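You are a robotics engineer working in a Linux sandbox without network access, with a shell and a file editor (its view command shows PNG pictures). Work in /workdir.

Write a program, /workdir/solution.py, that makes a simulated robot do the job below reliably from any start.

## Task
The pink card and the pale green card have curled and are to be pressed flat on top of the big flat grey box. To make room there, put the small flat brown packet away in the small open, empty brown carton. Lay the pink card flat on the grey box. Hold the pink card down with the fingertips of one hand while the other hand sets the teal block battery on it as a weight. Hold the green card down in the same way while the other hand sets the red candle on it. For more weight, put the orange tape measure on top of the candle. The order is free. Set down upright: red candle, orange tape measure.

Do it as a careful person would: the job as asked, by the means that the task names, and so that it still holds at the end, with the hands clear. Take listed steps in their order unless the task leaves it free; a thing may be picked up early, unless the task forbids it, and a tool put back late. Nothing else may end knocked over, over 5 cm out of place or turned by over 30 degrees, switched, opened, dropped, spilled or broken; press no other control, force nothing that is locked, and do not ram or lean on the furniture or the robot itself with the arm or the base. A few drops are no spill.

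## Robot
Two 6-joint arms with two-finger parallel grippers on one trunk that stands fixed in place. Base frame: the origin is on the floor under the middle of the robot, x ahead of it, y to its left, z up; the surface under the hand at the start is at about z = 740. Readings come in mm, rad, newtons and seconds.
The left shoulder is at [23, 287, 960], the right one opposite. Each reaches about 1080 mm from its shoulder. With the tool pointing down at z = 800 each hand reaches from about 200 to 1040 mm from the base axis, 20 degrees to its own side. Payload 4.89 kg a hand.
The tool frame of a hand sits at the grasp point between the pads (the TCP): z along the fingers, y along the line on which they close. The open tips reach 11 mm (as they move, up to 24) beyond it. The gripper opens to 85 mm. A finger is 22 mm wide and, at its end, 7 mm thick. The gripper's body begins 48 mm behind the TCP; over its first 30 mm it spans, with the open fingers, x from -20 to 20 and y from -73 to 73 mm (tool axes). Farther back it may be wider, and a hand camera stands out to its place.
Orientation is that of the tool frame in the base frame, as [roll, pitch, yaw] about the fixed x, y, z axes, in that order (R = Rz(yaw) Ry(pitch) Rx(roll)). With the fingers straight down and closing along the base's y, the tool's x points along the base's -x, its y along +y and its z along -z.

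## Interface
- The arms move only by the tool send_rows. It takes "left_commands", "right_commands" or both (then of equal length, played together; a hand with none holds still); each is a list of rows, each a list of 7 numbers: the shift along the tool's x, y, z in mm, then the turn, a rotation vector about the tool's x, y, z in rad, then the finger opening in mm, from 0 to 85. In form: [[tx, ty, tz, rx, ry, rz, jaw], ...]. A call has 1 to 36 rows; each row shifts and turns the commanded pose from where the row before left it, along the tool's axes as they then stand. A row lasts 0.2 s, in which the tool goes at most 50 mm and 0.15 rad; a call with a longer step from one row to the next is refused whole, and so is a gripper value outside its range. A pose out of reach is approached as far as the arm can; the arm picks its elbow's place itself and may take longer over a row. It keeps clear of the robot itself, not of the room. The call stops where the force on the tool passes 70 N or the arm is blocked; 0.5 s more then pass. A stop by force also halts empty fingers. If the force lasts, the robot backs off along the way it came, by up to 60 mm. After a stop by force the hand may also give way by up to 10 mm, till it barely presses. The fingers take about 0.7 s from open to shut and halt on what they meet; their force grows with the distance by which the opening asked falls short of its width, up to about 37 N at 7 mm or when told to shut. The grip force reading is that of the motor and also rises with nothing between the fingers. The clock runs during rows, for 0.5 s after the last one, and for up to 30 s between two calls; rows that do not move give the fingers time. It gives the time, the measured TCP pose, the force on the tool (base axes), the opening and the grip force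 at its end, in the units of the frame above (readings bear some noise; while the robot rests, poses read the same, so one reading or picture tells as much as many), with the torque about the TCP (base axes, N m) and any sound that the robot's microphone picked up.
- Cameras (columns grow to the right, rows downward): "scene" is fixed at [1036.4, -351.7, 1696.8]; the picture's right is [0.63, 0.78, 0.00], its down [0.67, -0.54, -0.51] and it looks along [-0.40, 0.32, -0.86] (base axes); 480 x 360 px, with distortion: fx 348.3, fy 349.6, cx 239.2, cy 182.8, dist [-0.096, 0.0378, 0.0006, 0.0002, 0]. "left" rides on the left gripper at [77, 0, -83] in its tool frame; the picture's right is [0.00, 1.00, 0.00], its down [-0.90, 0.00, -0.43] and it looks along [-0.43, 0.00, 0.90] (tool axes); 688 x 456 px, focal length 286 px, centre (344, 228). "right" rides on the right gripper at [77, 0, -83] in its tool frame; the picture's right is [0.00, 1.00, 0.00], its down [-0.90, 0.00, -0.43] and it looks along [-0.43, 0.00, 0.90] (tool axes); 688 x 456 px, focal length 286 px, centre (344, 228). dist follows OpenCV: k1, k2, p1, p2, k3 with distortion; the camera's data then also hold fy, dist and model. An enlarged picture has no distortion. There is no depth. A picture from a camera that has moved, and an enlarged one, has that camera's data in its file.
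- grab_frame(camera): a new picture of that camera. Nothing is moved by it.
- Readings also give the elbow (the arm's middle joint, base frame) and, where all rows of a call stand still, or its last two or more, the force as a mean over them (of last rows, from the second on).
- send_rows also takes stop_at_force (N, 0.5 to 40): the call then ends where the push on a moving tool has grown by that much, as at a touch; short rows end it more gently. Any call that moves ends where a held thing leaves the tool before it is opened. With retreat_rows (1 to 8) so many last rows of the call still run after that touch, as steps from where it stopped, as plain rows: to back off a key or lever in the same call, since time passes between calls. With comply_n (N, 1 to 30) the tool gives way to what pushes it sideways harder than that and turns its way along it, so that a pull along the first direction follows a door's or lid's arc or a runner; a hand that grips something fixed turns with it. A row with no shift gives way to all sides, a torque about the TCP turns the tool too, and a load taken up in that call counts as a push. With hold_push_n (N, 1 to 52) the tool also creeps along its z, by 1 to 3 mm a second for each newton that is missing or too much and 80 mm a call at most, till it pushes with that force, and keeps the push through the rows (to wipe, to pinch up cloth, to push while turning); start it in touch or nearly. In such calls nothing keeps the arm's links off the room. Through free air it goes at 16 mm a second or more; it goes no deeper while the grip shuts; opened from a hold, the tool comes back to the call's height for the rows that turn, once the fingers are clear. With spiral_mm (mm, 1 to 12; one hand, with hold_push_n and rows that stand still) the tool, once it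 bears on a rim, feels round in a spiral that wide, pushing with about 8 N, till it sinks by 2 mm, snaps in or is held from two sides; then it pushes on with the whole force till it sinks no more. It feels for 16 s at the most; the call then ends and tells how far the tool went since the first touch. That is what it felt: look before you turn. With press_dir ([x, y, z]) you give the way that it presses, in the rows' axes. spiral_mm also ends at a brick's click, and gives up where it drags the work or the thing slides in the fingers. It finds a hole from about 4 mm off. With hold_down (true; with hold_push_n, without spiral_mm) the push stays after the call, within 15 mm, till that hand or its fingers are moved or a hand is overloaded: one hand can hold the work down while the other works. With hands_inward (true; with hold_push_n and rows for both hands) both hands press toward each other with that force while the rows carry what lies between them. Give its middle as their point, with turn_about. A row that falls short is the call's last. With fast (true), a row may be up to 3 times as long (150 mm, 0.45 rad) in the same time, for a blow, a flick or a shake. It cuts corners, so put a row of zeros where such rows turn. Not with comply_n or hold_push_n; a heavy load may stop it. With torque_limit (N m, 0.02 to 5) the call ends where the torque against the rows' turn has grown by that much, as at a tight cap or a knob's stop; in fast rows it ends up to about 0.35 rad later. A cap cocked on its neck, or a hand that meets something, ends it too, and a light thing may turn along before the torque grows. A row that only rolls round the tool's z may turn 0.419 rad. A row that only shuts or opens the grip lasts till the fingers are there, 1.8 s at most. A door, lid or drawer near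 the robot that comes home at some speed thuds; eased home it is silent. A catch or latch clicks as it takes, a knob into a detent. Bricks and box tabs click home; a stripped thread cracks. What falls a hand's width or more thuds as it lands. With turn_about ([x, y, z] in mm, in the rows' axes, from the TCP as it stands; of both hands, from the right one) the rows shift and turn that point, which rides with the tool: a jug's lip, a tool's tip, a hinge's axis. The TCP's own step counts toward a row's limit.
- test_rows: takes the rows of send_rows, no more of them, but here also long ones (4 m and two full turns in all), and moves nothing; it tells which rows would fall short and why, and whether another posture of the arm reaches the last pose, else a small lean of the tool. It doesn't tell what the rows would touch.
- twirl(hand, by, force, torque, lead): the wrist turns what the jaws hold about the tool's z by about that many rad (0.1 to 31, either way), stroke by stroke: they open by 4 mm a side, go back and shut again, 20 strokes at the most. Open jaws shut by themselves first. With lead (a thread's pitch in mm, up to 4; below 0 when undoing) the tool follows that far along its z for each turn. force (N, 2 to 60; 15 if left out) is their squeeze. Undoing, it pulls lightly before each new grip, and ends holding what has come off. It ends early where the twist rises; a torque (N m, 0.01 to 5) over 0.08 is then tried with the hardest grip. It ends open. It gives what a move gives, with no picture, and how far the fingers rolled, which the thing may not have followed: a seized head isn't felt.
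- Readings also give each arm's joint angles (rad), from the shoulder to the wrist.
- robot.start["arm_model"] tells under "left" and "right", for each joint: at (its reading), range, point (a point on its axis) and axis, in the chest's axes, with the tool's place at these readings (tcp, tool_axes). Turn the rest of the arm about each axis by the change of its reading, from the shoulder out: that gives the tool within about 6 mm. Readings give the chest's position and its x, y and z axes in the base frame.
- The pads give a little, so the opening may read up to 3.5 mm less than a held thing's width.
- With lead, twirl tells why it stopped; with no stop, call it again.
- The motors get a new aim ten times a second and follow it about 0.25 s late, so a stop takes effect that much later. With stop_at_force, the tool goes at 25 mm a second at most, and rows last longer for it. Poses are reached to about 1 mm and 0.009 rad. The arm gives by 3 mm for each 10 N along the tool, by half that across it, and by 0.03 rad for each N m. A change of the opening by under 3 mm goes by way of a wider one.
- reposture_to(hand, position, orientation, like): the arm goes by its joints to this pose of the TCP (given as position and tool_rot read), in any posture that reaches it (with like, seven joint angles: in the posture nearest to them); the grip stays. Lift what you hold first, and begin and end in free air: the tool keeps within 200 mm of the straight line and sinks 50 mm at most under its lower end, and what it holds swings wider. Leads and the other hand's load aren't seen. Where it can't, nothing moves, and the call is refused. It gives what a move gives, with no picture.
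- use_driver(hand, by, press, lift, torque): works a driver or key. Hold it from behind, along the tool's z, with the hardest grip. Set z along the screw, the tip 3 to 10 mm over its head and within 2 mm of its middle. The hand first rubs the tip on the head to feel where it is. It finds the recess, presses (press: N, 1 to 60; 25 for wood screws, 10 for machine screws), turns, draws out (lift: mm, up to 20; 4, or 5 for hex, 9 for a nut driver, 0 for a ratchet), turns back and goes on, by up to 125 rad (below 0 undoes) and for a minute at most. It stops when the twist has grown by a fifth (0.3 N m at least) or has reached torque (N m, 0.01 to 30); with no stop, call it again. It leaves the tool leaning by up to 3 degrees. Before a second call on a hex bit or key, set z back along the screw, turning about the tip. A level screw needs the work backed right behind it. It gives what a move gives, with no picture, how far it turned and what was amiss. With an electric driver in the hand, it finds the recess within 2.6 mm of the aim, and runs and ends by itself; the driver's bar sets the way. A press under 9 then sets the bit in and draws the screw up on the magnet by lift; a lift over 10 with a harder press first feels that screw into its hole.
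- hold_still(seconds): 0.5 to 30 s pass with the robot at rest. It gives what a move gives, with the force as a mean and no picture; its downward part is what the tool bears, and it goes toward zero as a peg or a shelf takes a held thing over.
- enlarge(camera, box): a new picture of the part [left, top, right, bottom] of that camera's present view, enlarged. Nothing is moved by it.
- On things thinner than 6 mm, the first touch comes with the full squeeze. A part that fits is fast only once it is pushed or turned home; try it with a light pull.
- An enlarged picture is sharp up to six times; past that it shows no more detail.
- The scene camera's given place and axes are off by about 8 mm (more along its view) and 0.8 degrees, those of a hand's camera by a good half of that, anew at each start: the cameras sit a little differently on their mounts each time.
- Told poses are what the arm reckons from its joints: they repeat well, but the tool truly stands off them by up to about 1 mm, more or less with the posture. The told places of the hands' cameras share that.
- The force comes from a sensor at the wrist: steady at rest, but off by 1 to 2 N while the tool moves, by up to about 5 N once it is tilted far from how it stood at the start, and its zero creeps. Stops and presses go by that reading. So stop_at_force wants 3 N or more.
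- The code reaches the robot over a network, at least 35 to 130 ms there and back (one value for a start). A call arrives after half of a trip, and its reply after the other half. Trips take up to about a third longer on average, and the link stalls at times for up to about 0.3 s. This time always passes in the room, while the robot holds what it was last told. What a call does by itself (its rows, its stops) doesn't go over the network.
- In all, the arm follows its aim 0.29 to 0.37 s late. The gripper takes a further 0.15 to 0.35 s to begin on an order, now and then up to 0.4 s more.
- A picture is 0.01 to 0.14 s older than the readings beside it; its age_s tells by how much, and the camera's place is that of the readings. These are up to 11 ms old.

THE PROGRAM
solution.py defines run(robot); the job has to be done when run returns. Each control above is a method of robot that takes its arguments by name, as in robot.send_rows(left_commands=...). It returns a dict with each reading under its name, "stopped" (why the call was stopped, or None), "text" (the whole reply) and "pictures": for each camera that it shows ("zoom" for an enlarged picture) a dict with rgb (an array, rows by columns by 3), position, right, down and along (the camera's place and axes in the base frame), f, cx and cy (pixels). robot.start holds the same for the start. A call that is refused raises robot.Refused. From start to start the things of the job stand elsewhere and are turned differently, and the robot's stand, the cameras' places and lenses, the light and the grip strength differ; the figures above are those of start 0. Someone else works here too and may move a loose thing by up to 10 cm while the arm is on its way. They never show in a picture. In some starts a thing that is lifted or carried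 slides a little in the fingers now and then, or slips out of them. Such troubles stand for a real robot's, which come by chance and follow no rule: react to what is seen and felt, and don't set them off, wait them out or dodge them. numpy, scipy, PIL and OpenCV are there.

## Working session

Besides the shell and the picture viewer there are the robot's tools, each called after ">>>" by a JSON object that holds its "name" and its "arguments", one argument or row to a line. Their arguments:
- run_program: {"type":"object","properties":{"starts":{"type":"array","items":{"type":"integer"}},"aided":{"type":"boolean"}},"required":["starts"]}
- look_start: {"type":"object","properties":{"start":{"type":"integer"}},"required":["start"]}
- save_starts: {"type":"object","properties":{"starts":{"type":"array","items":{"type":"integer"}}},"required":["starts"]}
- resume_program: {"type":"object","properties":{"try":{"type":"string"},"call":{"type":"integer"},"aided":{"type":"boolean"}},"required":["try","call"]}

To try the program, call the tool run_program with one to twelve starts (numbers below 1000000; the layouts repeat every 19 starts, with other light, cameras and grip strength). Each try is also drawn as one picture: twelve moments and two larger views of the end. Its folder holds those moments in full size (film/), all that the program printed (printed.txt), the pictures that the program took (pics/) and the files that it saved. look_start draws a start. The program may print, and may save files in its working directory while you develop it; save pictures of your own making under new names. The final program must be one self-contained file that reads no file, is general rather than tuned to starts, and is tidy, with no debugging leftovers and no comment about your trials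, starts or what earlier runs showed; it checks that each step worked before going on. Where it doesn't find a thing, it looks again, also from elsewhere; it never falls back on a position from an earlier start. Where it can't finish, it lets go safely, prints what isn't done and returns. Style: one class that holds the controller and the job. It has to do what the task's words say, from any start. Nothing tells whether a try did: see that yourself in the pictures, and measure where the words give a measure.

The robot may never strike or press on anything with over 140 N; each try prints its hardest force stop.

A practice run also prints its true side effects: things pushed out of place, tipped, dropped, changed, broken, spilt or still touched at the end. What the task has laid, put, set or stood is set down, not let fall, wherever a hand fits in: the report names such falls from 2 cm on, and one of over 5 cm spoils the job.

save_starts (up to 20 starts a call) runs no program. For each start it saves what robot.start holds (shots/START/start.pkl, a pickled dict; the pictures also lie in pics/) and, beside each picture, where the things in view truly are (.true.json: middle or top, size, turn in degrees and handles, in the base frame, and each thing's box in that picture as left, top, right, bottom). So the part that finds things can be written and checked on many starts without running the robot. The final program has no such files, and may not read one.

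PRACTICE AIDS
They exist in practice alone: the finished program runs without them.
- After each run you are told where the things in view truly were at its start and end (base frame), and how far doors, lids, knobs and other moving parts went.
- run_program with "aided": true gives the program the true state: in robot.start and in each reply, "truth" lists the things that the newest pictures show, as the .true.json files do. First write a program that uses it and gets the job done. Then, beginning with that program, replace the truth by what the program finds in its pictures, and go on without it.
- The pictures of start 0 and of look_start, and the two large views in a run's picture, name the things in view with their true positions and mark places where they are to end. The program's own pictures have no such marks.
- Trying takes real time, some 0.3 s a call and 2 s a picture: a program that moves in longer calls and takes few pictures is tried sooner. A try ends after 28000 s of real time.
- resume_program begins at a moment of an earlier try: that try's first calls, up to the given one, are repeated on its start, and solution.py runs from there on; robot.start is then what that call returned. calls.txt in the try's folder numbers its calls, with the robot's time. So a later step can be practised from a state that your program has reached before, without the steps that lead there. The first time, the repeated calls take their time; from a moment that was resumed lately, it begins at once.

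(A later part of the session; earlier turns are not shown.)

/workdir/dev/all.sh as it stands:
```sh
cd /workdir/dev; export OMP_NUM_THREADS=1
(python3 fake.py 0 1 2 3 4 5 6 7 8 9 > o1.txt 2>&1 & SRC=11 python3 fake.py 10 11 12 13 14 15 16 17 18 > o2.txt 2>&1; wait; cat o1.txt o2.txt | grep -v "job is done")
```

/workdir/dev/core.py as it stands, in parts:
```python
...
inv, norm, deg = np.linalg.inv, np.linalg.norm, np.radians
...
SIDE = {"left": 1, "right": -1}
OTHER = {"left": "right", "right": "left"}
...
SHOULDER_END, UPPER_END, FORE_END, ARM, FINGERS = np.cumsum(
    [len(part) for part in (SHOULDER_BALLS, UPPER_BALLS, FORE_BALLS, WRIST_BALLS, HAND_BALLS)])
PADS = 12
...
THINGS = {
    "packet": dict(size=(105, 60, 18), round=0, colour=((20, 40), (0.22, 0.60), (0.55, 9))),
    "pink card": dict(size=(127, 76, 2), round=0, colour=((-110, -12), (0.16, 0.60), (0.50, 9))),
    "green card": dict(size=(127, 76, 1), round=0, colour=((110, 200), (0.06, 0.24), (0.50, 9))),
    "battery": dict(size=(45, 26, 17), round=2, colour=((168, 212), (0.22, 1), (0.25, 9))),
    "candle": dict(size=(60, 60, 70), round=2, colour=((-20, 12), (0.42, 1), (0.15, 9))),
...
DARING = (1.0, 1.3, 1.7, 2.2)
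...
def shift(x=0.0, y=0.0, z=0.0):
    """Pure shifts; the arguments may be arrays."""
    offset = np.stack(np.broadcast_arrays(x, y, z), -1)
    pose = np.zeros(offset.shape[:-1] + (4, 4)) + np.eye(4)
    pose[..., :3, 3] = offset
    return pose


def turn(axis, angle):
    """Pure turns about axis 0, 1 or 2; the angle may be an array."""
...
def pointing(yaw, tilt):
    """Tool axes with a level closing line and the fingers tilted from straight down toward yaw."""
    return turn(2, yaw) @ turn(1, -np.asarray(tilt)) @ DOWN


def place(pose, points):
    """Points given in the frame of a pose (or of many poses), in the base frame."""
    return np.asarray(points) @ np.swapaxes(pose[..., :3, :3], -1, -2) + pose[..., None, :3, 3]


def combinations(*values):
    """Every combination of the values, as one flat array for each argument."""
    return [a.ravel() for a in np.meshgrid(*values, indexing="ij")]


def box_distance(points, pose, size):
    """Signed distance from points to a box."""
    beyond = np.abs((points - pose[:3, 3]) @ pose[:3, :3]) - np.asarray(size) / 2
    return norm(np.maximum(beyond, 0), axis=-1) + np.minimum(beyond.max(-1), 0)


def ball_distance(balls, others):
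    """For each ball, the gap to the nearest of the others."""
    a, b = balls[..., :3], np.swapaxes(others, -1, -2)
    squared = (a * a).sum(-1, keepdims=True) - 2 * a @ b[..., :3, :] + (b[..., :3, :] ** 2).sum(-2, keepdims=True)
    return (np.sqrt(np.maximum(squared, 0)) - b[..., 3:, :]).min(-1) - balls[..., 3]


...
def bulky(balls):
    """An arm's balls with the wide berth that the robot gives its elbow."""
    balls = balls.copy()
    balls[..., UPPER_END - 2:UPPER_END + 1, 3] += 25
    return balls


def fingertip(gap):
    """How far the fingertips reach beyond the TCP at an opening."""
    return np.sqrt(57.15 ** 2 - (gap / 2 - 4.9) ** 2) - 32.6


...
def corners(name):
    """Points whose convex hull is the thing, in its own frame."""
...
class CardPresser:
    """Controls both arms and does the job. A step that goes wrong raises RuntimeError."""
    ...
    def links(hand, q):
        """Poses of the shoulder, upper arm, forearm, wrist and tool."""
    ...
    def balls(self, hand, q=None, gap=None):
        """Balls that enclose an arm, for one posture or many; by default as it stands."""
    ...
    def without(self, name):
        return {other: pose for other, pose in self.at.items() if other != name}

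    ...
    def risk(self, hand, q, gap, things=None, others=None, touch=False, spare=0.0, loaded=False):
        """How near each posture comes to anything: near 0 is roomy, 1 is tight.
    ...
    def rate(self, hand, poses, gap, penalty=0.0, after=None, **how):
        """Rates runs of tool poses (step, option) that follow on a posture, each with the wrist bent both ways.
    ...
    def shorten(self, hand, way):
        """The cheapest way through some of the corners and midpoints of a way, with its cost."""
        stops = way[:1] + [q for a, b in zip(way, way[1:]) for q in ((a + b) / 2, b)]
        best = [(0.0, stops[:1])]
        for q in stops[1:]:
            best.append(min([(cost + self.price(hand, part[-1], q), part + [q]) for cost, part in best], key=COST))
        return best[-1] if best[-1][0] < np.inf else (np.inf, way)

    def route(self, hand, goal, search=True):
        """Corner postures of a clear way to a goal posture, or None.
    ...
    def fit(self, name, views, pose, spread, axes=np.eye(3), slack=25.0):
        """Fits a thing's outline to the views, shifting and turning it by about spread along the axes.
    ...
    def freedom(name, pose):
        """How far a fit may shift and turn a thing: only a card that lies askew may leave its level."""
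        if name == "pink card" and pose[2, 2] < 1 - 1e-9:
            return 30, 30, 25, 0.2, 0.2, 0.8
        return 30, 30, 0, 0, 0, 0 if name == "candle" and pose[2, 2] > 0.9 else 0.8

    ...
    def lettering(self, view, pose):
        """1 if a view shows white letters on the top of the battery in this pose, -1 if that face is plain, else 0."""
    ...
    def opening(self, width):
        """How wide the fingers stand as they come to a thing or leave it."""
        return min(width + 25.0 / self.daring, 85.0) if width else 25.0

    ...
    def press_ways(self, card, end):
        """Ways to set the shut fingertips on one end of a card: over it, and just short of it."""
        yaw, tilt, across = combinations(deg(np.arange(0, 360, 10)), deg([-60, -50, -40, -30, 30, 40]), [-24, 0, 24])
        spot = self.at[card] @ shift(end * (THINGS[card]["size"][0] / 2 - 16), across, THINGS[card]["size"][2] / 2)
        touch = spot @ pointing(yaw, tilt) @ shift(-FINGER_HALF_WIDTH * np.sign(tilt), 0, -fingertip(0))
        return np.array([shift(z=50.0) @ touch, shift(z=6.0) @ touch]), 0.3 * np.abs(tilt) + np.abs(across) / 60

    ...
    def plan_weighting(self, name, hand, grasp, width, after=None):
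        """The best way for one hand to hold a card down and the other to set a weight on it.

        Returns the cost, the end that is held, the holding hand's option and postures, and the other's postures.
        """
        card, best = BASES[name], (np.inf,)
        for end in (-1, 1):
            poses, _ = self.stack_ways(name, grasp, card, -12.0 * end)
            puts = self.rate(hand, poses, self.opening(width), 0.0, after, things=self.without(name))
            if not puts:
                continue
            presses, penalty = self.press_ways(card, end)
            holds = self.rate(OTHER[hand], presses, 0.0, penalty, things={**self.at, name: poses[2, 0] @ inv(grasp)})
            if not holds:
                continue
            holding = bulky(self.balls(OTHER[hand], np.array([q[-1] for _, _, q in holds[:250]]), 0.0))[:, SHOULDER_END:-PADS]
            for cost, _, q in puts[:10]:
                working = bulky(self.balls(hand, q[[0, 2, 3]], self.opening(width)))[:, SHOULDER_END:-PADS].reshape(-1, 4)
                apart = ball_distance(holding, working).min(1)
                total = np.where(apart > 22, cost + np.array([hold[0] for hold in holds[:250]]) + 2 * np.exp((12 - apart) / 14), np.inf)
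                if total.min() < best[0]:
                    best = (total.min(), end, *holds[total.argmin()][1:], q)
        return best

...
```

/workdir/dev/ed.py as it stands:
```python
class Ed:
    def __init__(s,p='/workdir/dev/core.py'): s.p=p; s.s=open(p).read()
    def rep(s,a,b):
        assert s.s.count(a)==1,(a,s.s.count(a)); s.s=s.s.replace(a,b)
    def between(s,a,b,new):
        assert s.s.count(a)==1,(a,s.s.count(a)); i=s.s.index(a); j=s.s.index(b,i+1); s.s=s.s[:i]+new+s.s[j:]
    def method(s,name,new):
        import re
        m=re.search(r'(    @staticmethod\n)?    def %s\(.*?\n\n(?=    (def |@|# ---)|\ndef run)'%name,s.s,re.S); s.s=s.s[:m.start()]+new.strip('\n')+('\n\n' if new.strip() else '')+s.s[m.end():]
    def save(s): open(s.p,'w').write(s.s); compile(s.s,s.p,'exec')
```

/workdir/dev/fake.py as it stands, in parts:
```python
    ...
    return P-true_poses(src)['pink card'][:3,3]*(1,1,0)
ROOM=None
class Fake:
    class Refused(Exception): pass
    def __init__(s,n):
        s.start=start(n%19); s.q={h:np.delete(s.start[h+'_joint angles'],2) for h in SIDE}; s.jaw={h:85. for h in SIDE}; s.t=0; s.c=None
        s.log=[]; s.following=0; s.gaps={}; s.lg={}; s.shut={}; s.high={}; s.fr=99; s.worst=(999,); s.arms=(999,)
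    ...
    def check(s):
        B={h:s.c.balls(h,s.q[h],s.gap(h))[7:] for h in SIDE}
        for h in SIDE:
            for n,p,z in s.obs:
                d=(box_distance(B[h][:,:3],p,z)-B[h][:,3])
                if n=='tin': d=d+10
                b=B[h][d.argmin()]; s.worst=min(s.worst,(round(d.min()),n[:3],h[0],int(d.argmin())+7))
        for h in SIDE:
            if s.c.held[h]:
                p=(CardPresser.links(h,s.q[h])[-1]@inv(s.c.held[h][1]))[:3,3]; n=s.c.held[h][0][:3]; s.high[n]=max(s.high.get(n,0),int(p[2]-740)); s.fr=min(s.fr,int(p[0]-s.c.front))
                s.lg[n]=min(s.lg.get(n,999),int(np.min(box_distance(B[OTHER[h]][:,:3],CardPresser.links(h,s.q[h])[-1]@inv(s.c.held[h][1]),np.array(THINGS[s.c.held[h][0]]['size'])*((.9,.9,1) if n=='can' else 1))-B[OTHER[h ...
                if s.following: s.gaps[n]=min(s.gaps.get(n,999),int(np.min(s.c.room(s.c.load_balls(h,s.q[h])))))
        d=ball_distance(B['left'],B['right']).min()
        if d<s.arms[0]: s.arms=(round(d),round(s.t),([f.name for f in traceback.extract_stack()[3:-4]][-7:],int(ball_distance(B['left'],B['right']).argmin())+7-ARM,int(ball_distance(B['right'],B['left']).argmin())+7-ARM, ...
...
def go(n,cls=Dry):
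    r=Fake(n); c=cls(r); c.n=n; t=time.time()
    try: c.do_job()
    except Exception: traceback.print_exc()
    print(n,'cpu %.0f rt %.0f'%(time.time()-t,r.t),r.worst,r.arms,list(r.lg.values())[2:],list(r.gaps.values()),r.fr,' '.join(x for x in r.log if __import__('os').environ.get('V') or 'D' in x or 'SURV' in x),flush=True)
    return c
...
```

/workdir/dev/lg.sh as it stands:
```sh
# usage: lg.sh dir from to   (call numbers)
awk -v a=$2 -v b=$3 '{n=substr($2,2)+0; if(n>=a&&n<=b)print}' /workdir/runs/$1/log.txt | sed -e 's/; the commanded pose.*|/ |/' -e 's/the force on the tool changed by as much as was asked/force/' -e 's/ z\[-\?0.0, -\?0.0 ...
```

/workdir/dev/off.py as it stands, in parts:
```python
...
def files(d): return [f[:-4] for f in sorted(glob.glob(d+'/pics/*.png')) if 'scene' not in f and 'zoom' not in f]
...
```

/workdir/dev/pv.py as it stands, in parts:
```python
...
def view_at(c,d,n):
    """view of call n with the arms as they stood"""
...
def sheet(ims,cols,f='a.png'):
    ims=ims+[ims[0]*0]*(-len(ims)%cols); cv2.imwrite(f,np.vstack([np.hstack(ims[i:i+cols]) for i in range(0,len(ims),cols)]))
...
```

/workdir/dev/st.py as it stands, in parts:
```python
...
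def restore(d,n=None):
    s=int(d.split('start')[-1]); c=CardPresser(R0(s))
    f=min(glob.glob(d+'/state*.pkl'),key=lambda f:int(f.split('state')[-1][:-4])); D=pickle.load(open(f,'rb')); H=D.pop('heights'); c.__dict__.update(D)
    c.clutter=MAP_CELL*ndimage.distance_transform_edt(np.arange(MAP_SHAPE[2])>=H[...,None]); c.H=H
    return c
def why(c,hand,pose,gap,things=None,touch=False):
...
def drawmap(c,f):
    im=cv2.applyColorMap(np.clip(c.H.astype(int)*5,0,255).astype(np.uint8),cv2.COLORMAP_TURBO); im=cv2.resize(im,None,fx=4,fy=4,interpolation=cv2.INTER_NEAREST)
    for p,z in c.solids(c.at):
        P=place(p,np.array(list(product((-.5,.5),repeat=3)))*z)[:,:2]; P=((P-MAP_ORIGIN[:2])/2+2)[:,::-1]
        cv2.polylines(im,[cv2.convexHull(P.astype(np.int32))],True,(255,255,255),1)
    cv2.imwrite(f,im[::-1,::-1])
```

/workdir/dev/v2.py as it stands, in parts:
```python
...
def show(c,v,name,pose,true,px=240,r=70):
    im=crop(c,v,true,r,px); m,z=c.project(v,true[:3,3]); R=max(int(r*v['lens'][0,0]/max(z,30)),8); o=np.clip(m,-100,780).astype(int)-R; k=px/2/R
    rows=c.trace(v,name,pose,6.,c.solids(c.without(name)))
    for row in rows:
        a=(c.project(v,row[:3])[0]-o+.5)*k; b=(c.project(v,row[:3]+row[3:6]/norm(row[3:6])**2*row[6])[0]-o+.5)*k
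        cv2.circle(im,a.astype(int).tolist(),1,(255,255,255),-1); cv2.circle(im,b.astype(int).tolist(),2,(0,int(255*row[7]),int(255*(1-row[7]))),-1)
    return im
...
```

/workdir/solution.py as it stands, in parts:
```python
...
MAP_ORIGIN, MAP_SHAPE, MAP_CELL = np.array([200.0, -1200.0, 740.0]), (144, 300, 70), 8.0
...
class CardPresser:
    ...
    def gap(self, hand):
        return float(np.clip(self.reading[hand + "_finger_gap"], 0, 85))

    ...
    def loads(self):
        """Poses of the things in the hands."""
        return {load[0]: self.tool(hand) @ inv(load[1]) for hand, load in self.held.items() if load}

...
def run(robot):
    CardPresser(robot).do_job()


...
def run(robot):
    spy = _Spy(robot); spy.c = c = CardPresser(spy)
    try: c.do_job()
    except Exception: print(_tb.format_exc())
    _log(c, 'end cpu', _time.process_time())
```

```bash
cd /workdir/dev; python3 - <<'EOF'
from ed import Ed
e=Ed()
e.between('''            holding = bulky(self.balls(OTHER[hand], np.array([q[-1]''','''        return best

    # ---------------------------------------------------------------- handling''','''            costs, _, postures = map(np.array, zip(*holds[:250]))
            holding = bulky(self.balls(OTHER[hand], postures[:, -1], 0.0))[:, SHOULDER_END:-PADS]
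            for cost, option, q in puts[:10]:
                working = bulky(self.balls(hand, q[[0, 2, 3]], self.opening(width)))[:, SHOULDER_END:-PADS]
                load = place(poses[:2, option] @ inv(grasp), corners(name)).reshape(-1, 3)
                apart = np.minimum(ball_distance(holding, working.reshape(-1, 4)),
                                   ball_distance(holding, np.c_[load, np.zeros(len(load))]) + 10).min(1)
                total = np.where(apart > 22, cost + costs + 2 * np.exp((12 - apart) / 14), np.inf)
                if total.min() < best[0]:
                    best = (total.min(), end, *holds[total.argmin()][1:], q)
''')
e.save()
s=open('fake.py').read()
s=s.replace("""int(np.min(box_distance(B[OTHER[h]][:,:3],CardPresser.links(h,s.q[h])[-1]@inv(s.c.held[h][1]),np.array(THINGS[s.c.held[h][0]]['size'])*((.9,.9,1) if n=='can' else 1))-B[OTHER[h]][:,3])))""","""int(np.min(tdist(s.c.held[h][0],B[OTHER[h]][:,:3],CardPresser.links(h,s.q[h])[-1]@inv(s.c.held[h][1]))-B[OTHER[h]][:,3])))""")
s=s.replace("ROOM=None\n","""ROOM=None
def tdist(name,P,pose):
    if name!='candle': return box_distance(P,pose,THINGS[name]['size'])
    L=place(inv(pose),P); return np.hypot(np.maximum(norm(L[:,:2],axis=1)-30,0),np.maximum(np.abs(L[:,2])-35,0))
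""",1)
open('fake.py','w').write(s)
EOF
bash all.sh | cut -c1-200
```

```text
0 cpu 14 rt 239 (20, 'sew', 'l', 31) (34, 145, '') [20, 13, 163] [33, 34, 36, 30, 30] 19 
1 cpu 36 rt 254 (19, 'sew', 'l', 40) (25, 162, '') [18, 14, 163] [22, 34, 41, 29, 32] -49 
2 cpu 16 rt 244 (18, 'sew', 'l', 31) (27, 154, '') [16, 10, 166] [18, 32, 40, 13, 26] 19 
3 cpu 15 rt 242 (28, 'tin', 'l', 54) (25, 107, '') [19, 12, 38] [28, 44, 41, 12, 15] 20 
4 cpu 42 rt 235 (23, 'sew', 'r', 35) (35, 148, '') [20, 11, 162] [23, 34, 39, 43, 34] 7 
5 cpu 37 rt 244 (11, 'tow', 'r', 19) (34, 157, '') [25, 18, 41] [28, 34, 41, 43, 22] 5 R(t7 y97 cu D1.3)
6 cpu 22 rt 239 (18, 'sew', 'l', 58) (31, 191, '') [30, 14, 140] [27, 33, 41, 35, 25] -15 
7 cpu 32 rt 228 (30, 'tin', 'l', 54) (32, 148, '') [19, 19, 42] [18, 35, 30, 20, 23] 20 
there is no clear way to do the next step
there is no clear way to do the next step
there is no clear way to do the next step
there is no clear way to do the next step
there is no clear way to do the next step
there is no clear way to do the next step
Not in place: candle, tape measure
8 cpu 140 rt 416 (13, 'sew', 'l', 35) (36, 159, '') [25, 581] [30, 35, 34, 38] -1 PARKD D[0. 0. 1.] PARKD D[0. 0. 1.] PARKD D[0. 0. 1.] RESURVEY PARKD D[ 0. -0.  1.] PARKD D[ 0. -0.  1.] PARKD D[0. 0.
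9 cpu 25 rt 264 (25, 'tin', 'r', 51) (33, 162, '') [20, 13, 163] [33, 34, 38, 16, 24] -68 
10 cpu 17 rt 244 (24, 'sew', 'l', 57) (22, 155, '') [16, 16, 163] [29, 33, 41, 40, 20] 20 
11 cpu 22 rt 311 (2, 'sew', 'r', 35) (21, 250, '') [19, 19, 184] [17, 34, 30, 43, 33] 19 PARKD D[-0. -0.  1.]
12 cpu 18 rt 230 (8, 'sew', 'r', 35) (32, 138, '') [19, 13, 124] [25, 33, 41, 23, 17] 19 
13 cpu 19 rt 268 (30, 'tin', 'l', 51) (15, 198, '') [20, 11, 168] [29, 33, 35, 33, 32] 19 
14 cpu 34 rt 239 (16, 'sew', 'r', 43) (31, 146, '') [22, 19, 185] [31, 35, 41, 35, 30] -12 
15 cpu 21 rt 291 (30, 'tin', 'l', 54) (31, 269, '') [19, 14, 55] [25, 34, 41, 27, 27] 19 
16 cpu 38 rt 267 (14, 'sew', 'l', 31) (26, 213, '') [18, 17, 130] [36, 35, 33, 23, 34] 19 R(t30 y87 D1.3)
17 cpu 32 rt 221 (28, 'sew', 'l', 40) (33, 136, '') [23, 12, 48] [29, 32, 41, 29, 30] 19 
18 cpu 20 rt 225 (10, 'sew', 'l', 31) (25, 72, '') [21, 13, 151] [26, 34, 41, 32, 31] 19 
```

```bash
cd /workdir/dev; python3 - <<'EOF'
from ed import Ed
e=Ed()
e.rep('''                apart = np.minimum(ball_distance(holding, working.reshape(-1, 4)),
                                   ball_distance(holding, np.c_[load, np.zeros(len(load))]) + 10).min(1)
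''','''                load = np.c_[load, np.full(len(load), 12 / self.daring ** 2 - 22)]
                apart = ball_distance(holding, np.vstack([*working, load])).min(1)
''')
e.save()
EOF
cat > f4.py <<'EOF'
from fake import *
from st import explain,why,drawmap
class D2(Dry):
    def weight_card(s,name):
        if name=='candle':
            s.H=(s.clutter==0).sum(2); drawmap(s,'/tmp/m8.png'); print({k:v[:3,3] for k,v in s.at.items()}, s.box[:3,3])
            for s.daring in DARING:
                for end in (-1,1):
                    P,pen=s.press_ways('green card',end)
                    print(s.daring,end,[(h,len(r),[round(x[0],1) for x in r[:1]]) for h in SIDE for r in [s.rate(h,P,0.,pen)]])
        super().weight_card(name)
go(8,D2)
EOF
V=1 python3 f4.py; python3 -c "
import cv2
im=cv2.imread('/tmp/m8.png'); cv2.imwrite('/tmp/m8.png',im[60:576,0:800])"
```

```text
{'green card': array([776. , 325. , 830.5]), 'candle': array([753., 811., 775.]), 'tape measure': array([713., 152., 774.]), 'pink card': array([639.27, 367.77, 831.  ]), 'battery': array([641.99, 356.08, 840.5 ])} [702. 382. 830.]
1.0 -1 [('left', 668, [np.float64(0.3)]), ('right', 0, [])]
1.0 1 [('left', 589, [np.float64(0.3)]), ('right', 0, [])]
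1.3 -1 [('left', 670, [np.float64(0.3)]), ('right', 0, [])]
1.3 1 [('left', 593, [np.float64(0.3)]), ('right', 1, [np.float64(10.5)])]
1.7 -1 [('left', 675, [np.float64(0.3)]), ('right', 0, [])]
1.7 1 [('left', 595, [np.float64(0.3)]), ('right', 1, [np.float64(10.5)])]
2.2 -1 [('left', 680, [np.float64(0.3)]), ('right', 0, [])]
2.2 1 [('left', 600, [np.float64(0.3)]), ('right', 1, [np.float64(10.5)])]
The job is done.
8 cpu 19 rt 267 (7, 'tow', 'r', 13) (10, 212, '') [25, 8, 162] [30, 35, 34, 31, 27] -1 L(t30 y101 cu) L(t23 y-180) L(t88 y-65) L(t66 y-144) L(t30 y-90 cu) R(t40 y3) L(t30 y133 cu) L(t52 y97 cu D1.3) R(t50 y-9 cu D1.3) L(t52 y-114 cu D1.7) L(t0 y0) L(t0 y0)
```

View /tmp/m8.png

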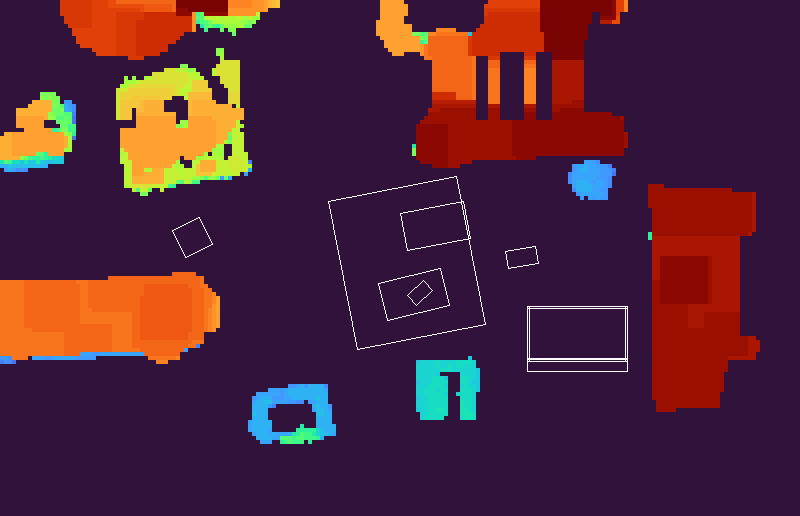

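```bash
cd /workdir/dev; cat > f5.py <<'EOF'
from st import *
import warnings; warnings.simplefilter('ignore')
for d in ['../runs/008_start27','../runs/010_start46','../runs/011_start65']:
    c=restore(d); card='green card'; print(d,c.at[card][:3,3]); c.at.pop('packet',0); c.at.pop('pink card',0); c.daring=1.3
    for end in (-1,1):
        P,pen=c.press_ways(card,end); r=c.rate('right',P,0.,pen); print(end,'now',len(r),[round(x[0],1) for x in r[:3]])
        yaw,tilt,across=combinations(deg(np.arange(0,360,5)),deg([-75,-70,-65,-60,-55,-50,-45,-40,-35,-30,30,35,40,45,50,55]),[-28,0,28])
        spot=c.at[card]@shift(end*(63.5-16),across,.5); touch=spot@pointing(yaw,tilt)@shift(-11*np.sign(tilt),0,-fingertip(0))
        W=np.array([shift(z=50.)@touch,shift(z=6.)@touch])
        r=c.rate('right',W,0.,0.); print(end,'fine',len(r))
        for cost,o,q in r[:3]:
            z=W[1,o][:3,2]; print('   %.1f t%.0f y%.0f a%d'%(cost,np.degrees(tilt[o]),np.degrees(np.arctan2(z[1],z[0])),across[o]),why(c,'right',W[1,o],0.)[int(q[0,4]<0)])
EOF
python3 f5.py | cut -c1-220; grep -h "hold_down right\|job is\|Not in" ../runs/008_start27/log.txt ../runs/010_start46/log.txt ../runs/008_start27/printed.txt ../runs/010_start46/printed.txt | cut -c1-150
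```

```text
../runs/008_start27 [778.21 327.47 830.5 ]
-1 now 4 [np.float64(6.9), np.float64(7.9), np.float64(8.7)]
-1 fine 15
   4.1 t45 y-14 a28 q[0.8  1.39 0.31 2.16 2.23 0.89] slack 0.27 risk 0.87 clutter#-11 13@[ 383.  -74. 1031.   55.] known#-8 21@[ 499.   46. 1010.   52.]
   4.1 t-45 y-14 a28 q[ 0.8   1.39  0.31  2.16  2.23 -2.25] slack 0.27 risk 0.85 clutter#-11 13@[ 383.  -74. 1031.   55.] known#-8 21@[ 499.   46. 1010.   52.]
   4.6 t45 y-9 a28 q[0.8  1.32 0.46 2.31 2.18 0.78] slack 0.42 risk 1.01 clutter#-11 8@[ 382.  -82. 1053.   55.] known#7 17@[628. 296. 870.  23.]
1 now 0 []
1 fine 7
   6.7 t45 y26 a28 q[0.79 1.35 0.45 2.56 1.8  0.24] slack 0.42 risk 1.32 clutter#-11 3@[ 387.  -83. 1041.   55.] known#-8 15@[ 502.   32. 1003.   52.]
   6.8 t-45 y26 a28 q[ 0.79  1.35  0.45  2.56  1.8  -2.9 ] slack 0.15 risk 1.31 clutter#-11 3@[ 387.  -83. 1041.   55.] known#-8 15@[ 502.   32. 1003.   52.]
   7.1 t45 y21 a28 q[0.8  1.39 0.37 2.49 1.87 0.32] slack 0.34 risk 1.36 clutter#-11 12@[ 384.  -75. 1028.   55.] known#-8 9@[498.  43. 997.  52.]
../runs/010_start46 [777.08 324.7  830.5 ]
-1 now 4 [np.float64(5.7), np.float64(8.0), np.float64(9.1)]
-1 fine 16
   4.1 t45 y-14 a28 q[0.8  1.37 0.35 2.18 2.23 0.89] slack 0.27 risk 0.89 clutter#-11 12@[ 382.  -76. 1038.   55.] known#7 17@[629. 305. 870.  23.]
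   4.2 t-45 y-14 a28 q[ 0.8   1.37  0.35  2.18  2.23 -2.26] slack 0.27 risk 0.88 clutter#-11 12@[ 382.  -76. 1038.   55.] known#-8 26@[ 498.   44. 1013.   52.]
   4.7 t-50 y-9 a28 q[ 0.81  1.32  0.53  2.44  2.25 -2.39] slack 0.25 risk 1.00 clutter#-11 14@[ 376.  -78. 1052.   55.] known#-7 13@[525.  78. 991.  51.]
1 now 0 []
1 fine 10
   5.4 t45 y21 a28 q[0.8  1.37 0.41 2.51 1.87 0.32] slack 0.37 risk 1.13 clutter#-11 11@[ 383.  -77. 1034.   55.] known#-8 13@[ 497.   41. 1000.   52.]
   5.5 t-45 y21 a28 q[ 0.8   1.37  0.41  2.51  1.87 -2.82] slack 0.23 risk 1.12 clutter#-11 11@[ 383.  -77. 1034.   55.] known#-8 13@[ 497.   41. 1000.   52.]
   6.7 t45 y26 a28 q[0.78 1.33 0.48 2.57 1.8  0.24] slack 0.45 risk 1.32 clutter#-11 3@[ 386.  -85. 1046.   55.] known#-8 19@[ 501.   30. 1005.   52.]
../runs/011_start65 [777.08 325.65 830.5 ]
-1 now 1 [np.float64(9.7)]
-1 fine 7
   7.1 t45 y-14 a28 q[0.81 1.37 0.34 2.17 2.23 0.89] slack 0.27 risk 1.34 clutter#-11 2@[ 382.  -75. 1035.   55.] known#-8 20@[ 498.   45. 1012.   52.]
   7.1 t-45 y-14 a28 q[ 0.81  1.37  0.34  2.17  2.23 -2.25] slack 0.27 risk 1.34 clutter#-11 2@[ 382.  -75. 1035.   55.] known#-8 20@[ 498.   45. 1012.   52.]
   8.4 t-50 y-9 a28 q[ 0.81  1.32  0.52  2.43  2.25 -2.39] slack 0.25 risk 1.52 clutter#-11 4@[ 376.  -77. 1050.   55.] known#-7 9@[525.  79. 990.  51.]
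1 now 0 []
1 fine 2
   10.2 t45 y21 a28 q[0.8  1.37 0.39 2.5  1.88 0.32] slack 0.36 risk 1.74 clutter#-11 0@[ 383.  -76. 1032.   55.] known#-8 7@[497.  43. 999.  52.]
   10.3 t-45 y21 a28 q[ 0.8   1.37  0.39  2.5   1.88 -2.82] slack 0.23 risk 1.74 clutter#-11 0@[ 383.  -76. 1032.   55.] known#-8 7@[497.  43. 999.  52.]
 179.0 #92    =hold_down right <[632.6, 374.4, 857.4] y-160 z[0.47, 0.17, -0.86]> gap 0.0 F[-0.1, -1.8, 7.5]
 163.3 #87    =hold_down right <[622.2, 311.9, 857.4] y-174 z[0.5, 0.06, -0.86]> gap 0.0 F[-0.2, 0.4, 6.5]
 216.4 #119   =hold_down right <[750.8, 276.4, 853.4] y-10 z[0.76, -0.13, -0.63]> gap 0.0 F[2.1, -1.7, 6.6]
Not in place: battery, candle, tape measure
The job is done.
```

```bash
cd /workdir/dev; python3 - <<'EOF'
from ed import Ed
e=Ed()
e.rep('''        yaw, tilt, across = combinations(deg(np.arange(0, 360, 10)), deg([-60, -50, -40, -30, 30, 40]), [-24, 0, 24])
''','''        tilts = deg([-60, -50, -45, -40, -30, 30, 40, 45])
        yaw, tilt, across = combinations(deg(np.arange(0, 360, 5)), tilts, [-27, 0, 27])
''')
e.rep('''            costs, _, postures = map(np.array, zip(*holds[:250]))
''','''            holds = holds[:100] + holds[100::len(holds) // 200 + 1]
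            costs, _, postures = map(np.array, zip(*holds))
''')
e.save()
EOF
cat > f6.py <<'EOF'
from st import *
import warnings; warnings.simplefilter('ignore')
c=restore('../runs/011_start65'); del c.at['packet']; c.daring=2.2
for lim in (2.5,2.7,2.9):
  c.limits['left'][4]=(-lim,lim)
  for pos in ((808,880),(780,900),(830,850)):
    c.at['candle']=shift(*pos,775)
    yaw,tilt,h=combinations(deg(np.arange(0,360,5)),deg(np.arange(-85,86,5)),[4,14,22])
    G=c.at['candle']@shift(z=h)@pointing(yaw,tilt)@shift(z=12-fingertip(60))
    W=np.array([G@shift(z=-77),G,shift(z=55.)@G])
    r=c.rate('left',W,75.,0.,things=c.without('candle')); print(lim,pos,len(r))
    for cost,o,q in r[:2]:
        z=W[1,o][:3,2]; k=np.argmax([c.risk('left',x[None],75.,c.without('candle'))[0] for x in q]); print('   %.1f t%.0f y%.0f h%d step%d'%(cost,np.degrees(tilt[o]),np.degrees(np.arctan2(z[1],z[0])),h[o],k),'cu' if W[1,o][2,0]>0 else '',why(c,'left',W[k,o],75.,c.without('candle'))[int(q[0,4]<0)])
EOF
python3 f6.py | cut -c1-200; grep -h -o "row [0-9]*: the arm[^;]*" ../runs/*/texts.txt | sed 's/row [0-9]*: //' | sort | uniq -c
```

```text
2.5 (808, 880) 0
2.5 (780, 900) 0
2.5 (830, 850) 0
2.7 (808, 880) 0
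2.7 (780, 900) 0
2.7 (830, 850) 0
2.9 (808, 880) 0
2.9 (780, 900) 0
2.9 (830, 850) 0
      1 the arm can't take that pose from this posture
      3 the arm would meet the other arm
     18 the arm would meet the robot's body
```

```bash
cd /workdir/dev; grep -c "would meet" ../runs/*/texts.txt | grep -v ":0"; grep -H "did not arrive\|no clear way\|not gripped\|met \|cannot\|not stay\|not under\|no longer" ../runs/01[01]*/printed.txt | cut -c1-150 | uniq -c; bash all.sh | cut -c1-200
```

```text
../runs/006_start1/texts.txt:1
../runs/006_start3/texts.txt:1
../runs/006_start4/texts.txt:1
../runs/006_start8/texts.txt:12
../runs/008_start27/texts.txt:1
../runs/008_start33/texts.txt:2
../runs/008_start35/texts.txt:3
      1 ../runs/010_start43/printed.txt:the tape measure was not gripped (stopped in row 16 (right hand): the force on the tool changed by as much as was aske
      1 ../runs/010_start46/printed.txt:the right arm did not arrive: stopped in row 28 (right hand): the arm was blocked; the commanded pose is now the measu
      1 ../runs/010_start49/printed.txt:the candle was not gripped (stopped in row 16 (left hand): the arm was blocked (forearm on something outside); the com
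      2 ../runs/010_start52/printed.txt:there is no clear way to do the next step
      1 ../runs/011_start65/printed.txt:the right arm did not arrive: it fell short
      5 ../runs/011_start65/printed.txt:there is no clear way to do the next step
0 cpu 24 rt 239 (21, 'sew', 'l', 31) (34, 139, '') [22, 13, 186] [33, 34, 34, 30, 30] 19 
1 cpu 62 rt 261 (25, 'tin', 'r', 51) (30, 123, '') [18, 14, 163] [22, 34, 31, 29, 32] -49 
2 cpu 20 rt 244 (18, 'sew', 'l', 31) (27, 154, '') [16, 10, 166] [18, 32, 40, 13, 26] 19 
3 cpu 19 rt 241 (28, 'tin', 'l', 54) (25, 107, '') [19, 11, 38] [28, 44, 41, 28, 15] 20 
4 cpu 54 rt 235 (23, 'sew', 'r', 35) (35, 148, '') [20, 11, 162] [23, 34, 39, 43, 34] 7 
5 cpu 46 rt 246 (11, 'tow', 'r', 19) (34, 201, '') [27, 15, 45] [28, 34, 41, 43, 24] 5 R(t7 y97 cu D1.3)
6 cpu 28 rt 236 (10, 'sew', 'l', 31) (31, 188, '') [28, 14, 140] [27, 33, 41, 35, 25] 20 
7 cpu 45 rt 228 (30, 'tin', 'l', 54) (32, 148, '') [19, 20, 55] [18, 35, 30, 20, 23] 20 
8 cpu 29 rt 267 (8, 'tow', 'r', 13) (13, 212, '') [28, 11, 162] [30, 35, 33, 31, 27] -3 L(t52 y97 cu D1.3) R(t50 y-9 cu D1.3) L(t52 y-114 cu D1.3)
9 cpu 32 rt 264 (25, 'tin', 'r', 51) (34, 211, '') [20, 14, 163] [33, 34, 38, 16, 24] -68 
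10 cpu 32 rt 244 (24, 'sew', 'l', 57) (22, 155, '') [16, 17, 163] [29, 33, 41, 40, 20] 20 
11 cpu 41 rt 317 (2, 'sew', 'r', 35) (21, 254, '') [19, 21, 184] [17, 34, 30, 43, 33] 19 PARKD D[-0. -0.  1.]
12 cpu 27 rt 233 (8, 'sew', 'r', 35) (25, 175, '') [18, 15, 127] [25, 33, 41, 29, 18] 19 
13 cpu 25 rt 268 (30, 'tin', 'l', 51) (18, 197, '') [20, 11, 168] [29, 33, 41, 33, 32] 19 
14 cpu 54 rt 239 (16, 'sew', 'r', 43) (31, 146, '') [22, 17, 185] [31, 35, 41, 35, 30] -12 
15 cpu 28 rt 291 (30, 'tin', 'l', 54) (31, 269, '') [19, 14, 55] [25, 34, 41, 27, 27] 19 
16 cpu 46 rt 268 (14, 'sew', 'l', 31) (32, 216, '') [22, 20, 126] [36, 35, 34, 23, 31] 19 R(t30 y87 D1.3)
17 cpu 43 rt 221 (28, 'sew', 'l', 40) (33, 136, '') [23, 12, 48] [29, 32, 41, 29, 30] 19 
18 cpu 29 rt 224 (28, 'sew', 'l', 40) (25, 72, '') [18, 13, 151] [26, 34, 41, 32, 31] 19 
```

```bash
cd /workdir/dev; cat build.sh; cat > resume.py <<'EOF'
# usage: resume.py rundir 'python statements on c'  -> solution.py that goes on from a restored state
import sys,glob,base64,zlib,subprocess
d,code=sys.argv[1:3]
subprocess.run(['bash','/workdir/dev/build.sh'])
f=min(glob.glob('/workdir/runs/'+d+'/state*.pkl'),key=lambda f:int(f.split('state')[-1][:-4]))
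blob=base64.b64encode(zlib.compress(open(f,'rb').read())).decode()
open('/workdir/solution.py','a').write('''

import base64, zlib
_survey = CardPresser.survey
def _restored(c):
    if c.clutter is not None: return _survey(c)
    D = _pickle.loads(zlib.decompress(base64.b64decode(%r))); H = D.pop('heights'); c.__dict__.update(D)
    c.clutter = MAP_CELL * ndimage.distance_transform_edt(np.arange(MAP_SHAPE[2]) >= H[..., None])
    c.jaw = {h: c.gap(h) for h in SIDE}
    %s
CardPresser.survey = _restored
''' % (blob,code))
EOF
bash lg.sh 011_start70 119 122; sed -n 118,122p ../runs/011_start70/calls.txt
python3 resume.py 011_start70 "c.at['pink card']=shift(850.6,75.2,831)@turn(2,deg(8)); c.done={'pink card'}; c.origin['battery']=c.at['battery']; c.at['battery']=shift(670,300,748.5); c.at['packet']=shift(636,-244,749)"; python3 -c "import ast;ast.parse(open('/workdir/solution.py').read())"
```

```text
cd /workdir/dev; if [ "$1" = final ]; then cp core.py ../solution.py; else cat core.py tail.py > ../solution.py; fi
#119 stop: stopped in row 10 (left hand): the held thing left the tool | []
#119 !! travel RuntimeError('the battery slipped out of the fingers') 
#120 work_on battery . 2
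#120 find battery
#121 =travel left <[678.1, 255.1, 896.3] y90 z[-0, -0, -1]> gap 85.0 q[ 0.05 0.46 1.65 2.11 1.57 -1.52]
#122 =track battery True <[687.1, 278.7, 748.5] y102> [0.40]
118 248.0 s send_rows
119 250.7 s send_rows
120 252.0 s send_rows
121 254.0 s send_rows
122 254.1 s grab_frame
```

>>> {"name": "resume_program", "arguments": {
  "try": "011_start70",
  "call": 120
}}

```text
start 70: the program ran to its end; ended at 738 s after 221 calls; force stops 0; side effects: parts carton was pushed out of place; picture: runs/012_start70/film.png
truly, at the start (base frame, mm): flat packet middle [852.0, 11.0, 839.0], turned -84.0 degrees; index card middle [635.0, -100.0, 852.0], turned 0.0 degrees; box of napkin rings middle [912.0, 18.0, 785.0], turned 6.0 degrees; teal nine volt battery middle [620.0, 360.0, 748.0], turned -90.0 degrees; green index card middle [982.0, -45.0, 830.0], turned -84.0 degrees; red pillar candle middle [745.0, 273.0, 775.0], turned -8.0 degrees; orange tape measure middle [903.0, -221.0, 774.0], turned -164.0 degrees; small white box front flap middle [550.0, 209.0, 864.0], turned to 92.0 degrees (shut 0.0, open 150.0); small brown carton left flap middle [696.0, -360.0, 885.0], turned to 100.1 degrees (shut 0.0, open 150.0); recipe tin lid middle [645.0, -100.0, 843.0], turned to -0.0 degrees (shut 0.0, open 100.0); small white box middle [595.0, 215.0, 782.0], turned -82.0 degrees; recipe tin middle [650.0, -100.0, 790.0], turned -90.0 degrees; sewing machine hand wheel middle [815.0, 391.0, 980.0], turned to -0.0 degrees (shut 0.0, open 360.0); sewing machine winder spindle middle [790.0, 454.0, 1046.0], turned to -0.0 degrees (shut 0.0, open 360.0); sewing machine stitch dial middle [737.0, 473.0, 980.0], turned to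 0.0 degrees (shut 0.0, open 144.0); sewing machine bobbin winder middle [790.0, 462.0, 1043.0], slid to 0.0 (shut 0.0, open 12.0)
truly, at the end (base frame, mm): flat packet middle [744.0, -406.0, 775.0], turned -173.0 degrees; index card middle [850.0, 75.0, 831.0], turned 8.0 degrees; box of napkin rings middle [912.0, 18.0, 785.0], turned 6.0 degrees; teal nine volt battery middle [861.0, 76.0, 841.0], turned 8.0 degrees; green index card middle [982.0, -45.0, 830.0], turned -83.0 degrees; red pillar candle middle [980.0, -32.0, 866.0], turned -151.0 degrees; orange tape measure middle [981.0, -31.0, 935.0], turned -53.0 degrees; computer tower disc tray middle [676.0, -615.0, 1064.0], slid to 0.0 (shut 0.0, open 140.0); sewing machine winder spindle middle [790.0, 454.0, 1046.0], turned to -0.0 degrees (shut 0.0, open 360.0); sewing machine bobbin winder middle [790.0, 462.0, 1043.0], slid to 0.0 (shut 0.0, open 12.0); sewing machine stitch dial middle [737.0, 473.0, 980.0], turned to 0.0 degrees (shut 0.0, open 144.0); computer tower power button middle [617.0, -616.0, 920.0], slid to -0.0 (shut 0.0, open 3.0); small brown carton left flap middle [682.0, -425.0, 885.0], turned to 100.2 degrees (shut 0.0, open 150.0); sewing machine hand wheel middle [815.0, 391.0, 980.0], turned to -0.0 degrees (shut 0.0, open 360.0)
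truly, parts that move: small white box front flap turns from 0 (shut) to 150 (open) degrees: 92 at the start, 92 to 92 on the way, 92 at the end; small brown carton left flap turns from 0 (shut) to 150 (open) degrees: 100.1 at the start, 100.1 to 100.2 on the way, 100.2 at the end; recipe tin lid turns from 0 (shut) to 100 (open) degrees: -0 at the start, -0 to -0 on the way, -0 at the end; sewing machine hand wheel turns from 0 (shut) to 360 (open) degrees: -0 at the start, -0 to -0 on the way, -0 at the end; sewing machine winder spindle turns from 0 (shut) to 360 (open) degrees: -0 at the start, -0 to -0 on the way, -0 at the end; sewing machine stitch dial turns from 0 (shut) to 144 (open) degrees: 0 at the start, 0 to 0 on the way, 0 at the end; sewing machine bobbin winder slides from 0 (shut) to 12 (open) mm: 0 at the start, 0 to 0 on the way, 0 at the end; computer tower disc tray slides from 0 (shut) to 140 (open) mm: 0 at the start, 0 to 0 on the way, 0 at the end
there is no clear way to do the next step
there is no clear way to do the next step
there is no clear way to do the next step
there is no clear way to do the next step
The job is done.
```

```bash
cd /workdir/dev; bash lg.sh 012_start70 0 175 130 | grep -v "=travel\|make_way\|=settle" | head -120
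```

```text
#0 work_on packet . 0
#0 stow_packet
#0 take packet .
#3 =track packet True <[637.7, -244.2, 749] y-14> [0.40]
#6 =track packet True <[635.8, -243.4, 749] y-15> [0.40]
#9 =set_jaw 45.00 right <[601.1, -233.6, 764.2] y-14 z[0.63, -0.16, -0.76]> gap 59.9
#10 carry right . .
#12 =track_carton <[751.6, -417.5, 840] y98>
#14 =track_carton <[750.2, -417.7, 840] y99>
#14 !! carry RuntimeError('there is no clear way to do the next step') 
#14 work_on packet . 1
#14 stow_packet
#14 take packet .
#14 carry right . .
#14 !! carry RuntimeError('there is no clear way to do the next step') 
#14 work_on packet . 2
#14 put_back right
#14 carry right . .
#17 =check_grasp <[635.1, -242.9, 803.6] y-14> [0.30]
#20 stop: stopped in row 11 (right hand): force | []
#20 =touch_down 0.03 right <[600.6, -233.6, 764.5] y-15 z[0.63, -0.16, -0.76]> gap 59.9
#21 =set_jaw 84.90 right <[600.6, -233.6, 764.5] y-15 z[0.63, -0.16, -0.76]> gap 84.7
#22 find packet
#24 =track packet True <[636.6, -243.6, 749] y-15> [0.40]
#26 =track packet True <[636.8, -243.3, 749] y-15> [0.78]
#28 =track packet True <[637.1, -243.2, 749] y-15> [0.82]
#28 stow_packet
#28 take packet .
#32 =track packet True <[636.3, -242.7, 749] y-15> [0.40]
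#35 =set_jaw 45.00 right <[600.9, -233.2, 763.2] y-14 z[0.74, -0.2, -0.64]> gap 59.9
#36 carry right . .
#41 =track_carton <[751, -417.3, 840] y97>
#44 stop: stopped in row 10 (right hand): force | []
#44 =touch_down 0.02 right <[739.8, -384.9, 834.1] y6 z[-0.01, -0.28, -0.96]> gap 59.9
#45 =set_jaw 84.90 right <[739.8, -384.9, 834.2] y6 z[-0.01, -0.28, -0.96]> gap 84.7
#47 =track_carton <[743.9, -419.5, 840] y97>
#47 work_on battery . 0
#47 weight_card battery
#47 take battery .
#50 =track battery True <[686.7, 278.8, 748.5] y103> [0.29]
#53 =track battery True <[686.3, 278.7, 748.5] y103> [0.31]
#56 =track battery True <[686.9, 277.7, 748.5] y102 z[0, 0, -1]> [0.24]
#59 =set_jaw 30.00 left <[683.2, 276.8, 765.8] y12 z[0.12, 0.04, -0.99]> gap 45.1
#60 !! weight_card RuntimeError('there is no clear way to do the next step') 
#60 work_on battery . 1
#60 weight_card battery
#60 take battery .
#60 !! weight_card RuntimeError('there is no clear way to do the next step') 
#60 work_on battery . 2
#60 put_back left
#60 carry left . .
#65 =check_grasp <[812.9, -37.3, 893.7] y6 z[0, -0, -1]> [0.23]
#68 stop: stopped in row 12 (left hand): force | []
#68 =touch_down 0.01 left <[813.4, -31.8, 856.3] y-84 z[0.02, -0.12, -0.99]> gap 45.1
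#69 =set_jaw 70.10 left <[813.4, -31.7, 856.2] y-84 z[0.02, -0.13, -0.99]> gap 69.9
#70 find battery
#72 =track battery True <[813.4, -36.8, 838.6] y6 z[-0, 0.01, -1]> [0.40]
#75 =track battery True <[813.2, -36.4, 838.6] y5 z[-0, 0.01, -1]> [0.80]
#77 =track battery True <[813.3, -36.2, 838.6] y6 z[-0, 0.01, -1]> [1.20]
#77 weight_card battery
#77 take battery .
#80 =track battery True <[812.2, -28.8, 838.6] y7 z[-0, 0.01, -1]> [0.39]
#83 =track battery True <[812.5, -30.6, 838.6] y3 z[-0, 0.01, -1]> [0.40]
#86 =set_jaw 30.00 right <[813.9, -44.3, 855.6] y-87 z[-0.05, 0.8, -0.6]> gap 45.1
#87 put_back right
#87 carry right . .
#91 =check_grasp <[817.3, -80.6, 898.8] y-144 z[-0.59, 0.81, 0]> [0.27]
#94 stop: stopped in row 13 (right hand): force | []
#94 =touch_down -2.32 right <[827.2, -95.3, 854.1] y126 z[-0.36, 0.49, -0.79]> gap 45.1
#95 =set_jaw 70.10 right <[827.2, -95.4, 854.1] y126 z[-0.36, 0.5, -0.79]> gap 69.9
#96 find battery
#98 =track battery True <[816.8, -80.9, 843] y-145 z[-0.58, 0.81, 0]> [0.40]
#100 =track battery True <[816.8, -81, 843] y-144 z[-0.59, 0.81, 0]> [0.80]
#103 =track battery True <[817.3, -82, 843] y-146 z[-0.55, 0.83, 0]> [0.40]
#106 =set_jaw 30.00 right <[807.8, -68.2, 856.4] y124 z[0.34, -0.51, -0.79]> gap 45.1
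#111 =track pink card True <[849.8, 75.6, 831] y8> [0.39]
#114 stop: stopped in row 9 (left hand): force | []
#114 =touch_down -0.08 left <[797.1, 98, 858.5] y138 z[0.37, -0.33, -0.87]> gap 0.0
#115 =hold_down left <[797, 97.7, 858] y138 z[0.37, -0.34, -0.86]> gap 0.0
#115 carry right . . A
#119 =check_grasp <[861.5, 77.6, 884.7] y-172> [0.23]
#122 stop: stopped in row 8 (right hand): force | []
#122 =touch_down 4.91 right <[862.9, 63.8, 862.2] y98 z[-0.11, 0.79, -0.6]> gap 44.8
#123 =set_jaw 69.80 right <[863.3, 64, 861.7] y98 z[-0.11, 0.79, -0.6]> gap 69.9
#127 =track battery True <[860.9, 78, 843] y8 z[-0.15, 0.99, -0]> [0.47]
#127 =track pink card True <[849.9, 75.2, 831] y8> [0.52]
#127 work_on battery . 3
#127 look_round
#159 understand 20v
#159 =understand battery<[860.9, 78, 843] y8 z[-0.15, 0.99, -0]> pink card<[849.9, 75.2, 831] y8> green card<[981.2, -43.8, 830.5]
#159 find battery
#161 =track battery True <[861.8, 75.9, 838.5] y-172> [0.40]
#164 =track battery True <[861.8, 76.7, 838.5] y-172> [0.71]
#166 =track battery True <[861.5, 76.9, 838.5] y-172> [0.96]
#166 work_on candle . 0
#166 weight_card candle
#166 take candle .
#169 =track candle True <[746.2, 272, 775] y0> [0.67]
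#172 =set_jaw 45.00 left <[747.1, 268.6, 793.6] y100 z[-0.1, 0.6, -0.79]> gap 59.6
```

```bash
cd /workdir/dev; head -3 ../runs/012_start70/calls.txt; ls ../runs/012_start70/pics | head -8; cat > r12.py <<'EOF'
from v2 import *
d='../runs/012_start70'; c=restore('../runs/011_start70'); c.at['pink card']=P(850.6,75.2,831,8); del c.at['packet']; c.origin['battery']=c.at['battery']
N=[int(l.split()[0]) for l in open(d+'/calls.txt') if 'grab_frame' in l]; F=files(d); print(len(N),len(F),N[:3],N[-1])
import pv
off=120 if N[-1]>221 else 0
N=[n-off for n in N if n>off]; pv.pics=lambda d:dict(zip(N,F[-len(N):]))
T=[]
for ns,pose in (((49,50),P(686.7,278.6,748.5,103)),((52,53),P(686.7,278.6,748.5,103)),((55,56),P(686.7,278.6,748.5,103)),((126,127),P(861,76.5,840.5,8))):
    V=[pv.view_at(c,d,n) for n in ns]; c.at['battery']=pose
    m,p=c.fit('battery',V,pose,c.freedom('battery',pose)); 
    s=shift(*pose[:2,3],pose[2,3]+4.5)@turn(2,np.arctan2(pose[1,0],pose[0,0]))@turn(0,-np.pi/2); m2,p2=c.fit('battery',V,s,c.freedom('battery',s))
    print(ns,[c.lettering(v,p) for v in V],[round(norm(v['pose'][:3,3]-p[:3,3])) for v in V],'flat %.2f side %.2f'%(m,m2),p[:3,3],p2[:3,3],[c.lettering(v,q) for v in V for q in (p2,p2@turn(0,np.pi))])
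    T+=[show(c,v,'battery',p,pose,300,45) for v in V]
T+=[show(c,v,'battery',p2,pose,300,45) for v in V]
sheet(T,5,'/tmp/r12.png')
EOF
python3 r12.py 2>&1 | tail -8
```

```text
1 1.9 s send_rows
2 2.0 s grab_frame
3 2.1 s grab_frame
149_left.json
149_left.png
150_right.json
150_right.png
152_left.json
152_left.png
154_right.json
154_right.png
128 81 [2, 3, 5] 339
(49, 50) [np.float64(1.0), 0] [181, 670] flat 0.29 side 0.21 [686.79 278.73 748.5 ] [684.02 278.79 753.  ] [0, 0, 0, 0]
(52, 53) [np.float64(1.0), 0] [180, 670] flat 0.31 side 0.20 [686.4  278.63 748.5 ] [683.97 278.72 753.  ] [0, 0, 0, 0]
(55, 56) [np.float64(-1.0), 0] [172, 669] flat 0.25 side 0.29 [686.98 277.72 748.5 ] [686.65 278.21 753.  ] [0, 0, 0, 0]
(126, 127) [0, np.float64(1.0)] [186, 175] flat 0.21 side 0.46 [860.65  76.71 840.5 ] [861.39  77.49 845.  ] [0, 0, 0, 0]
```

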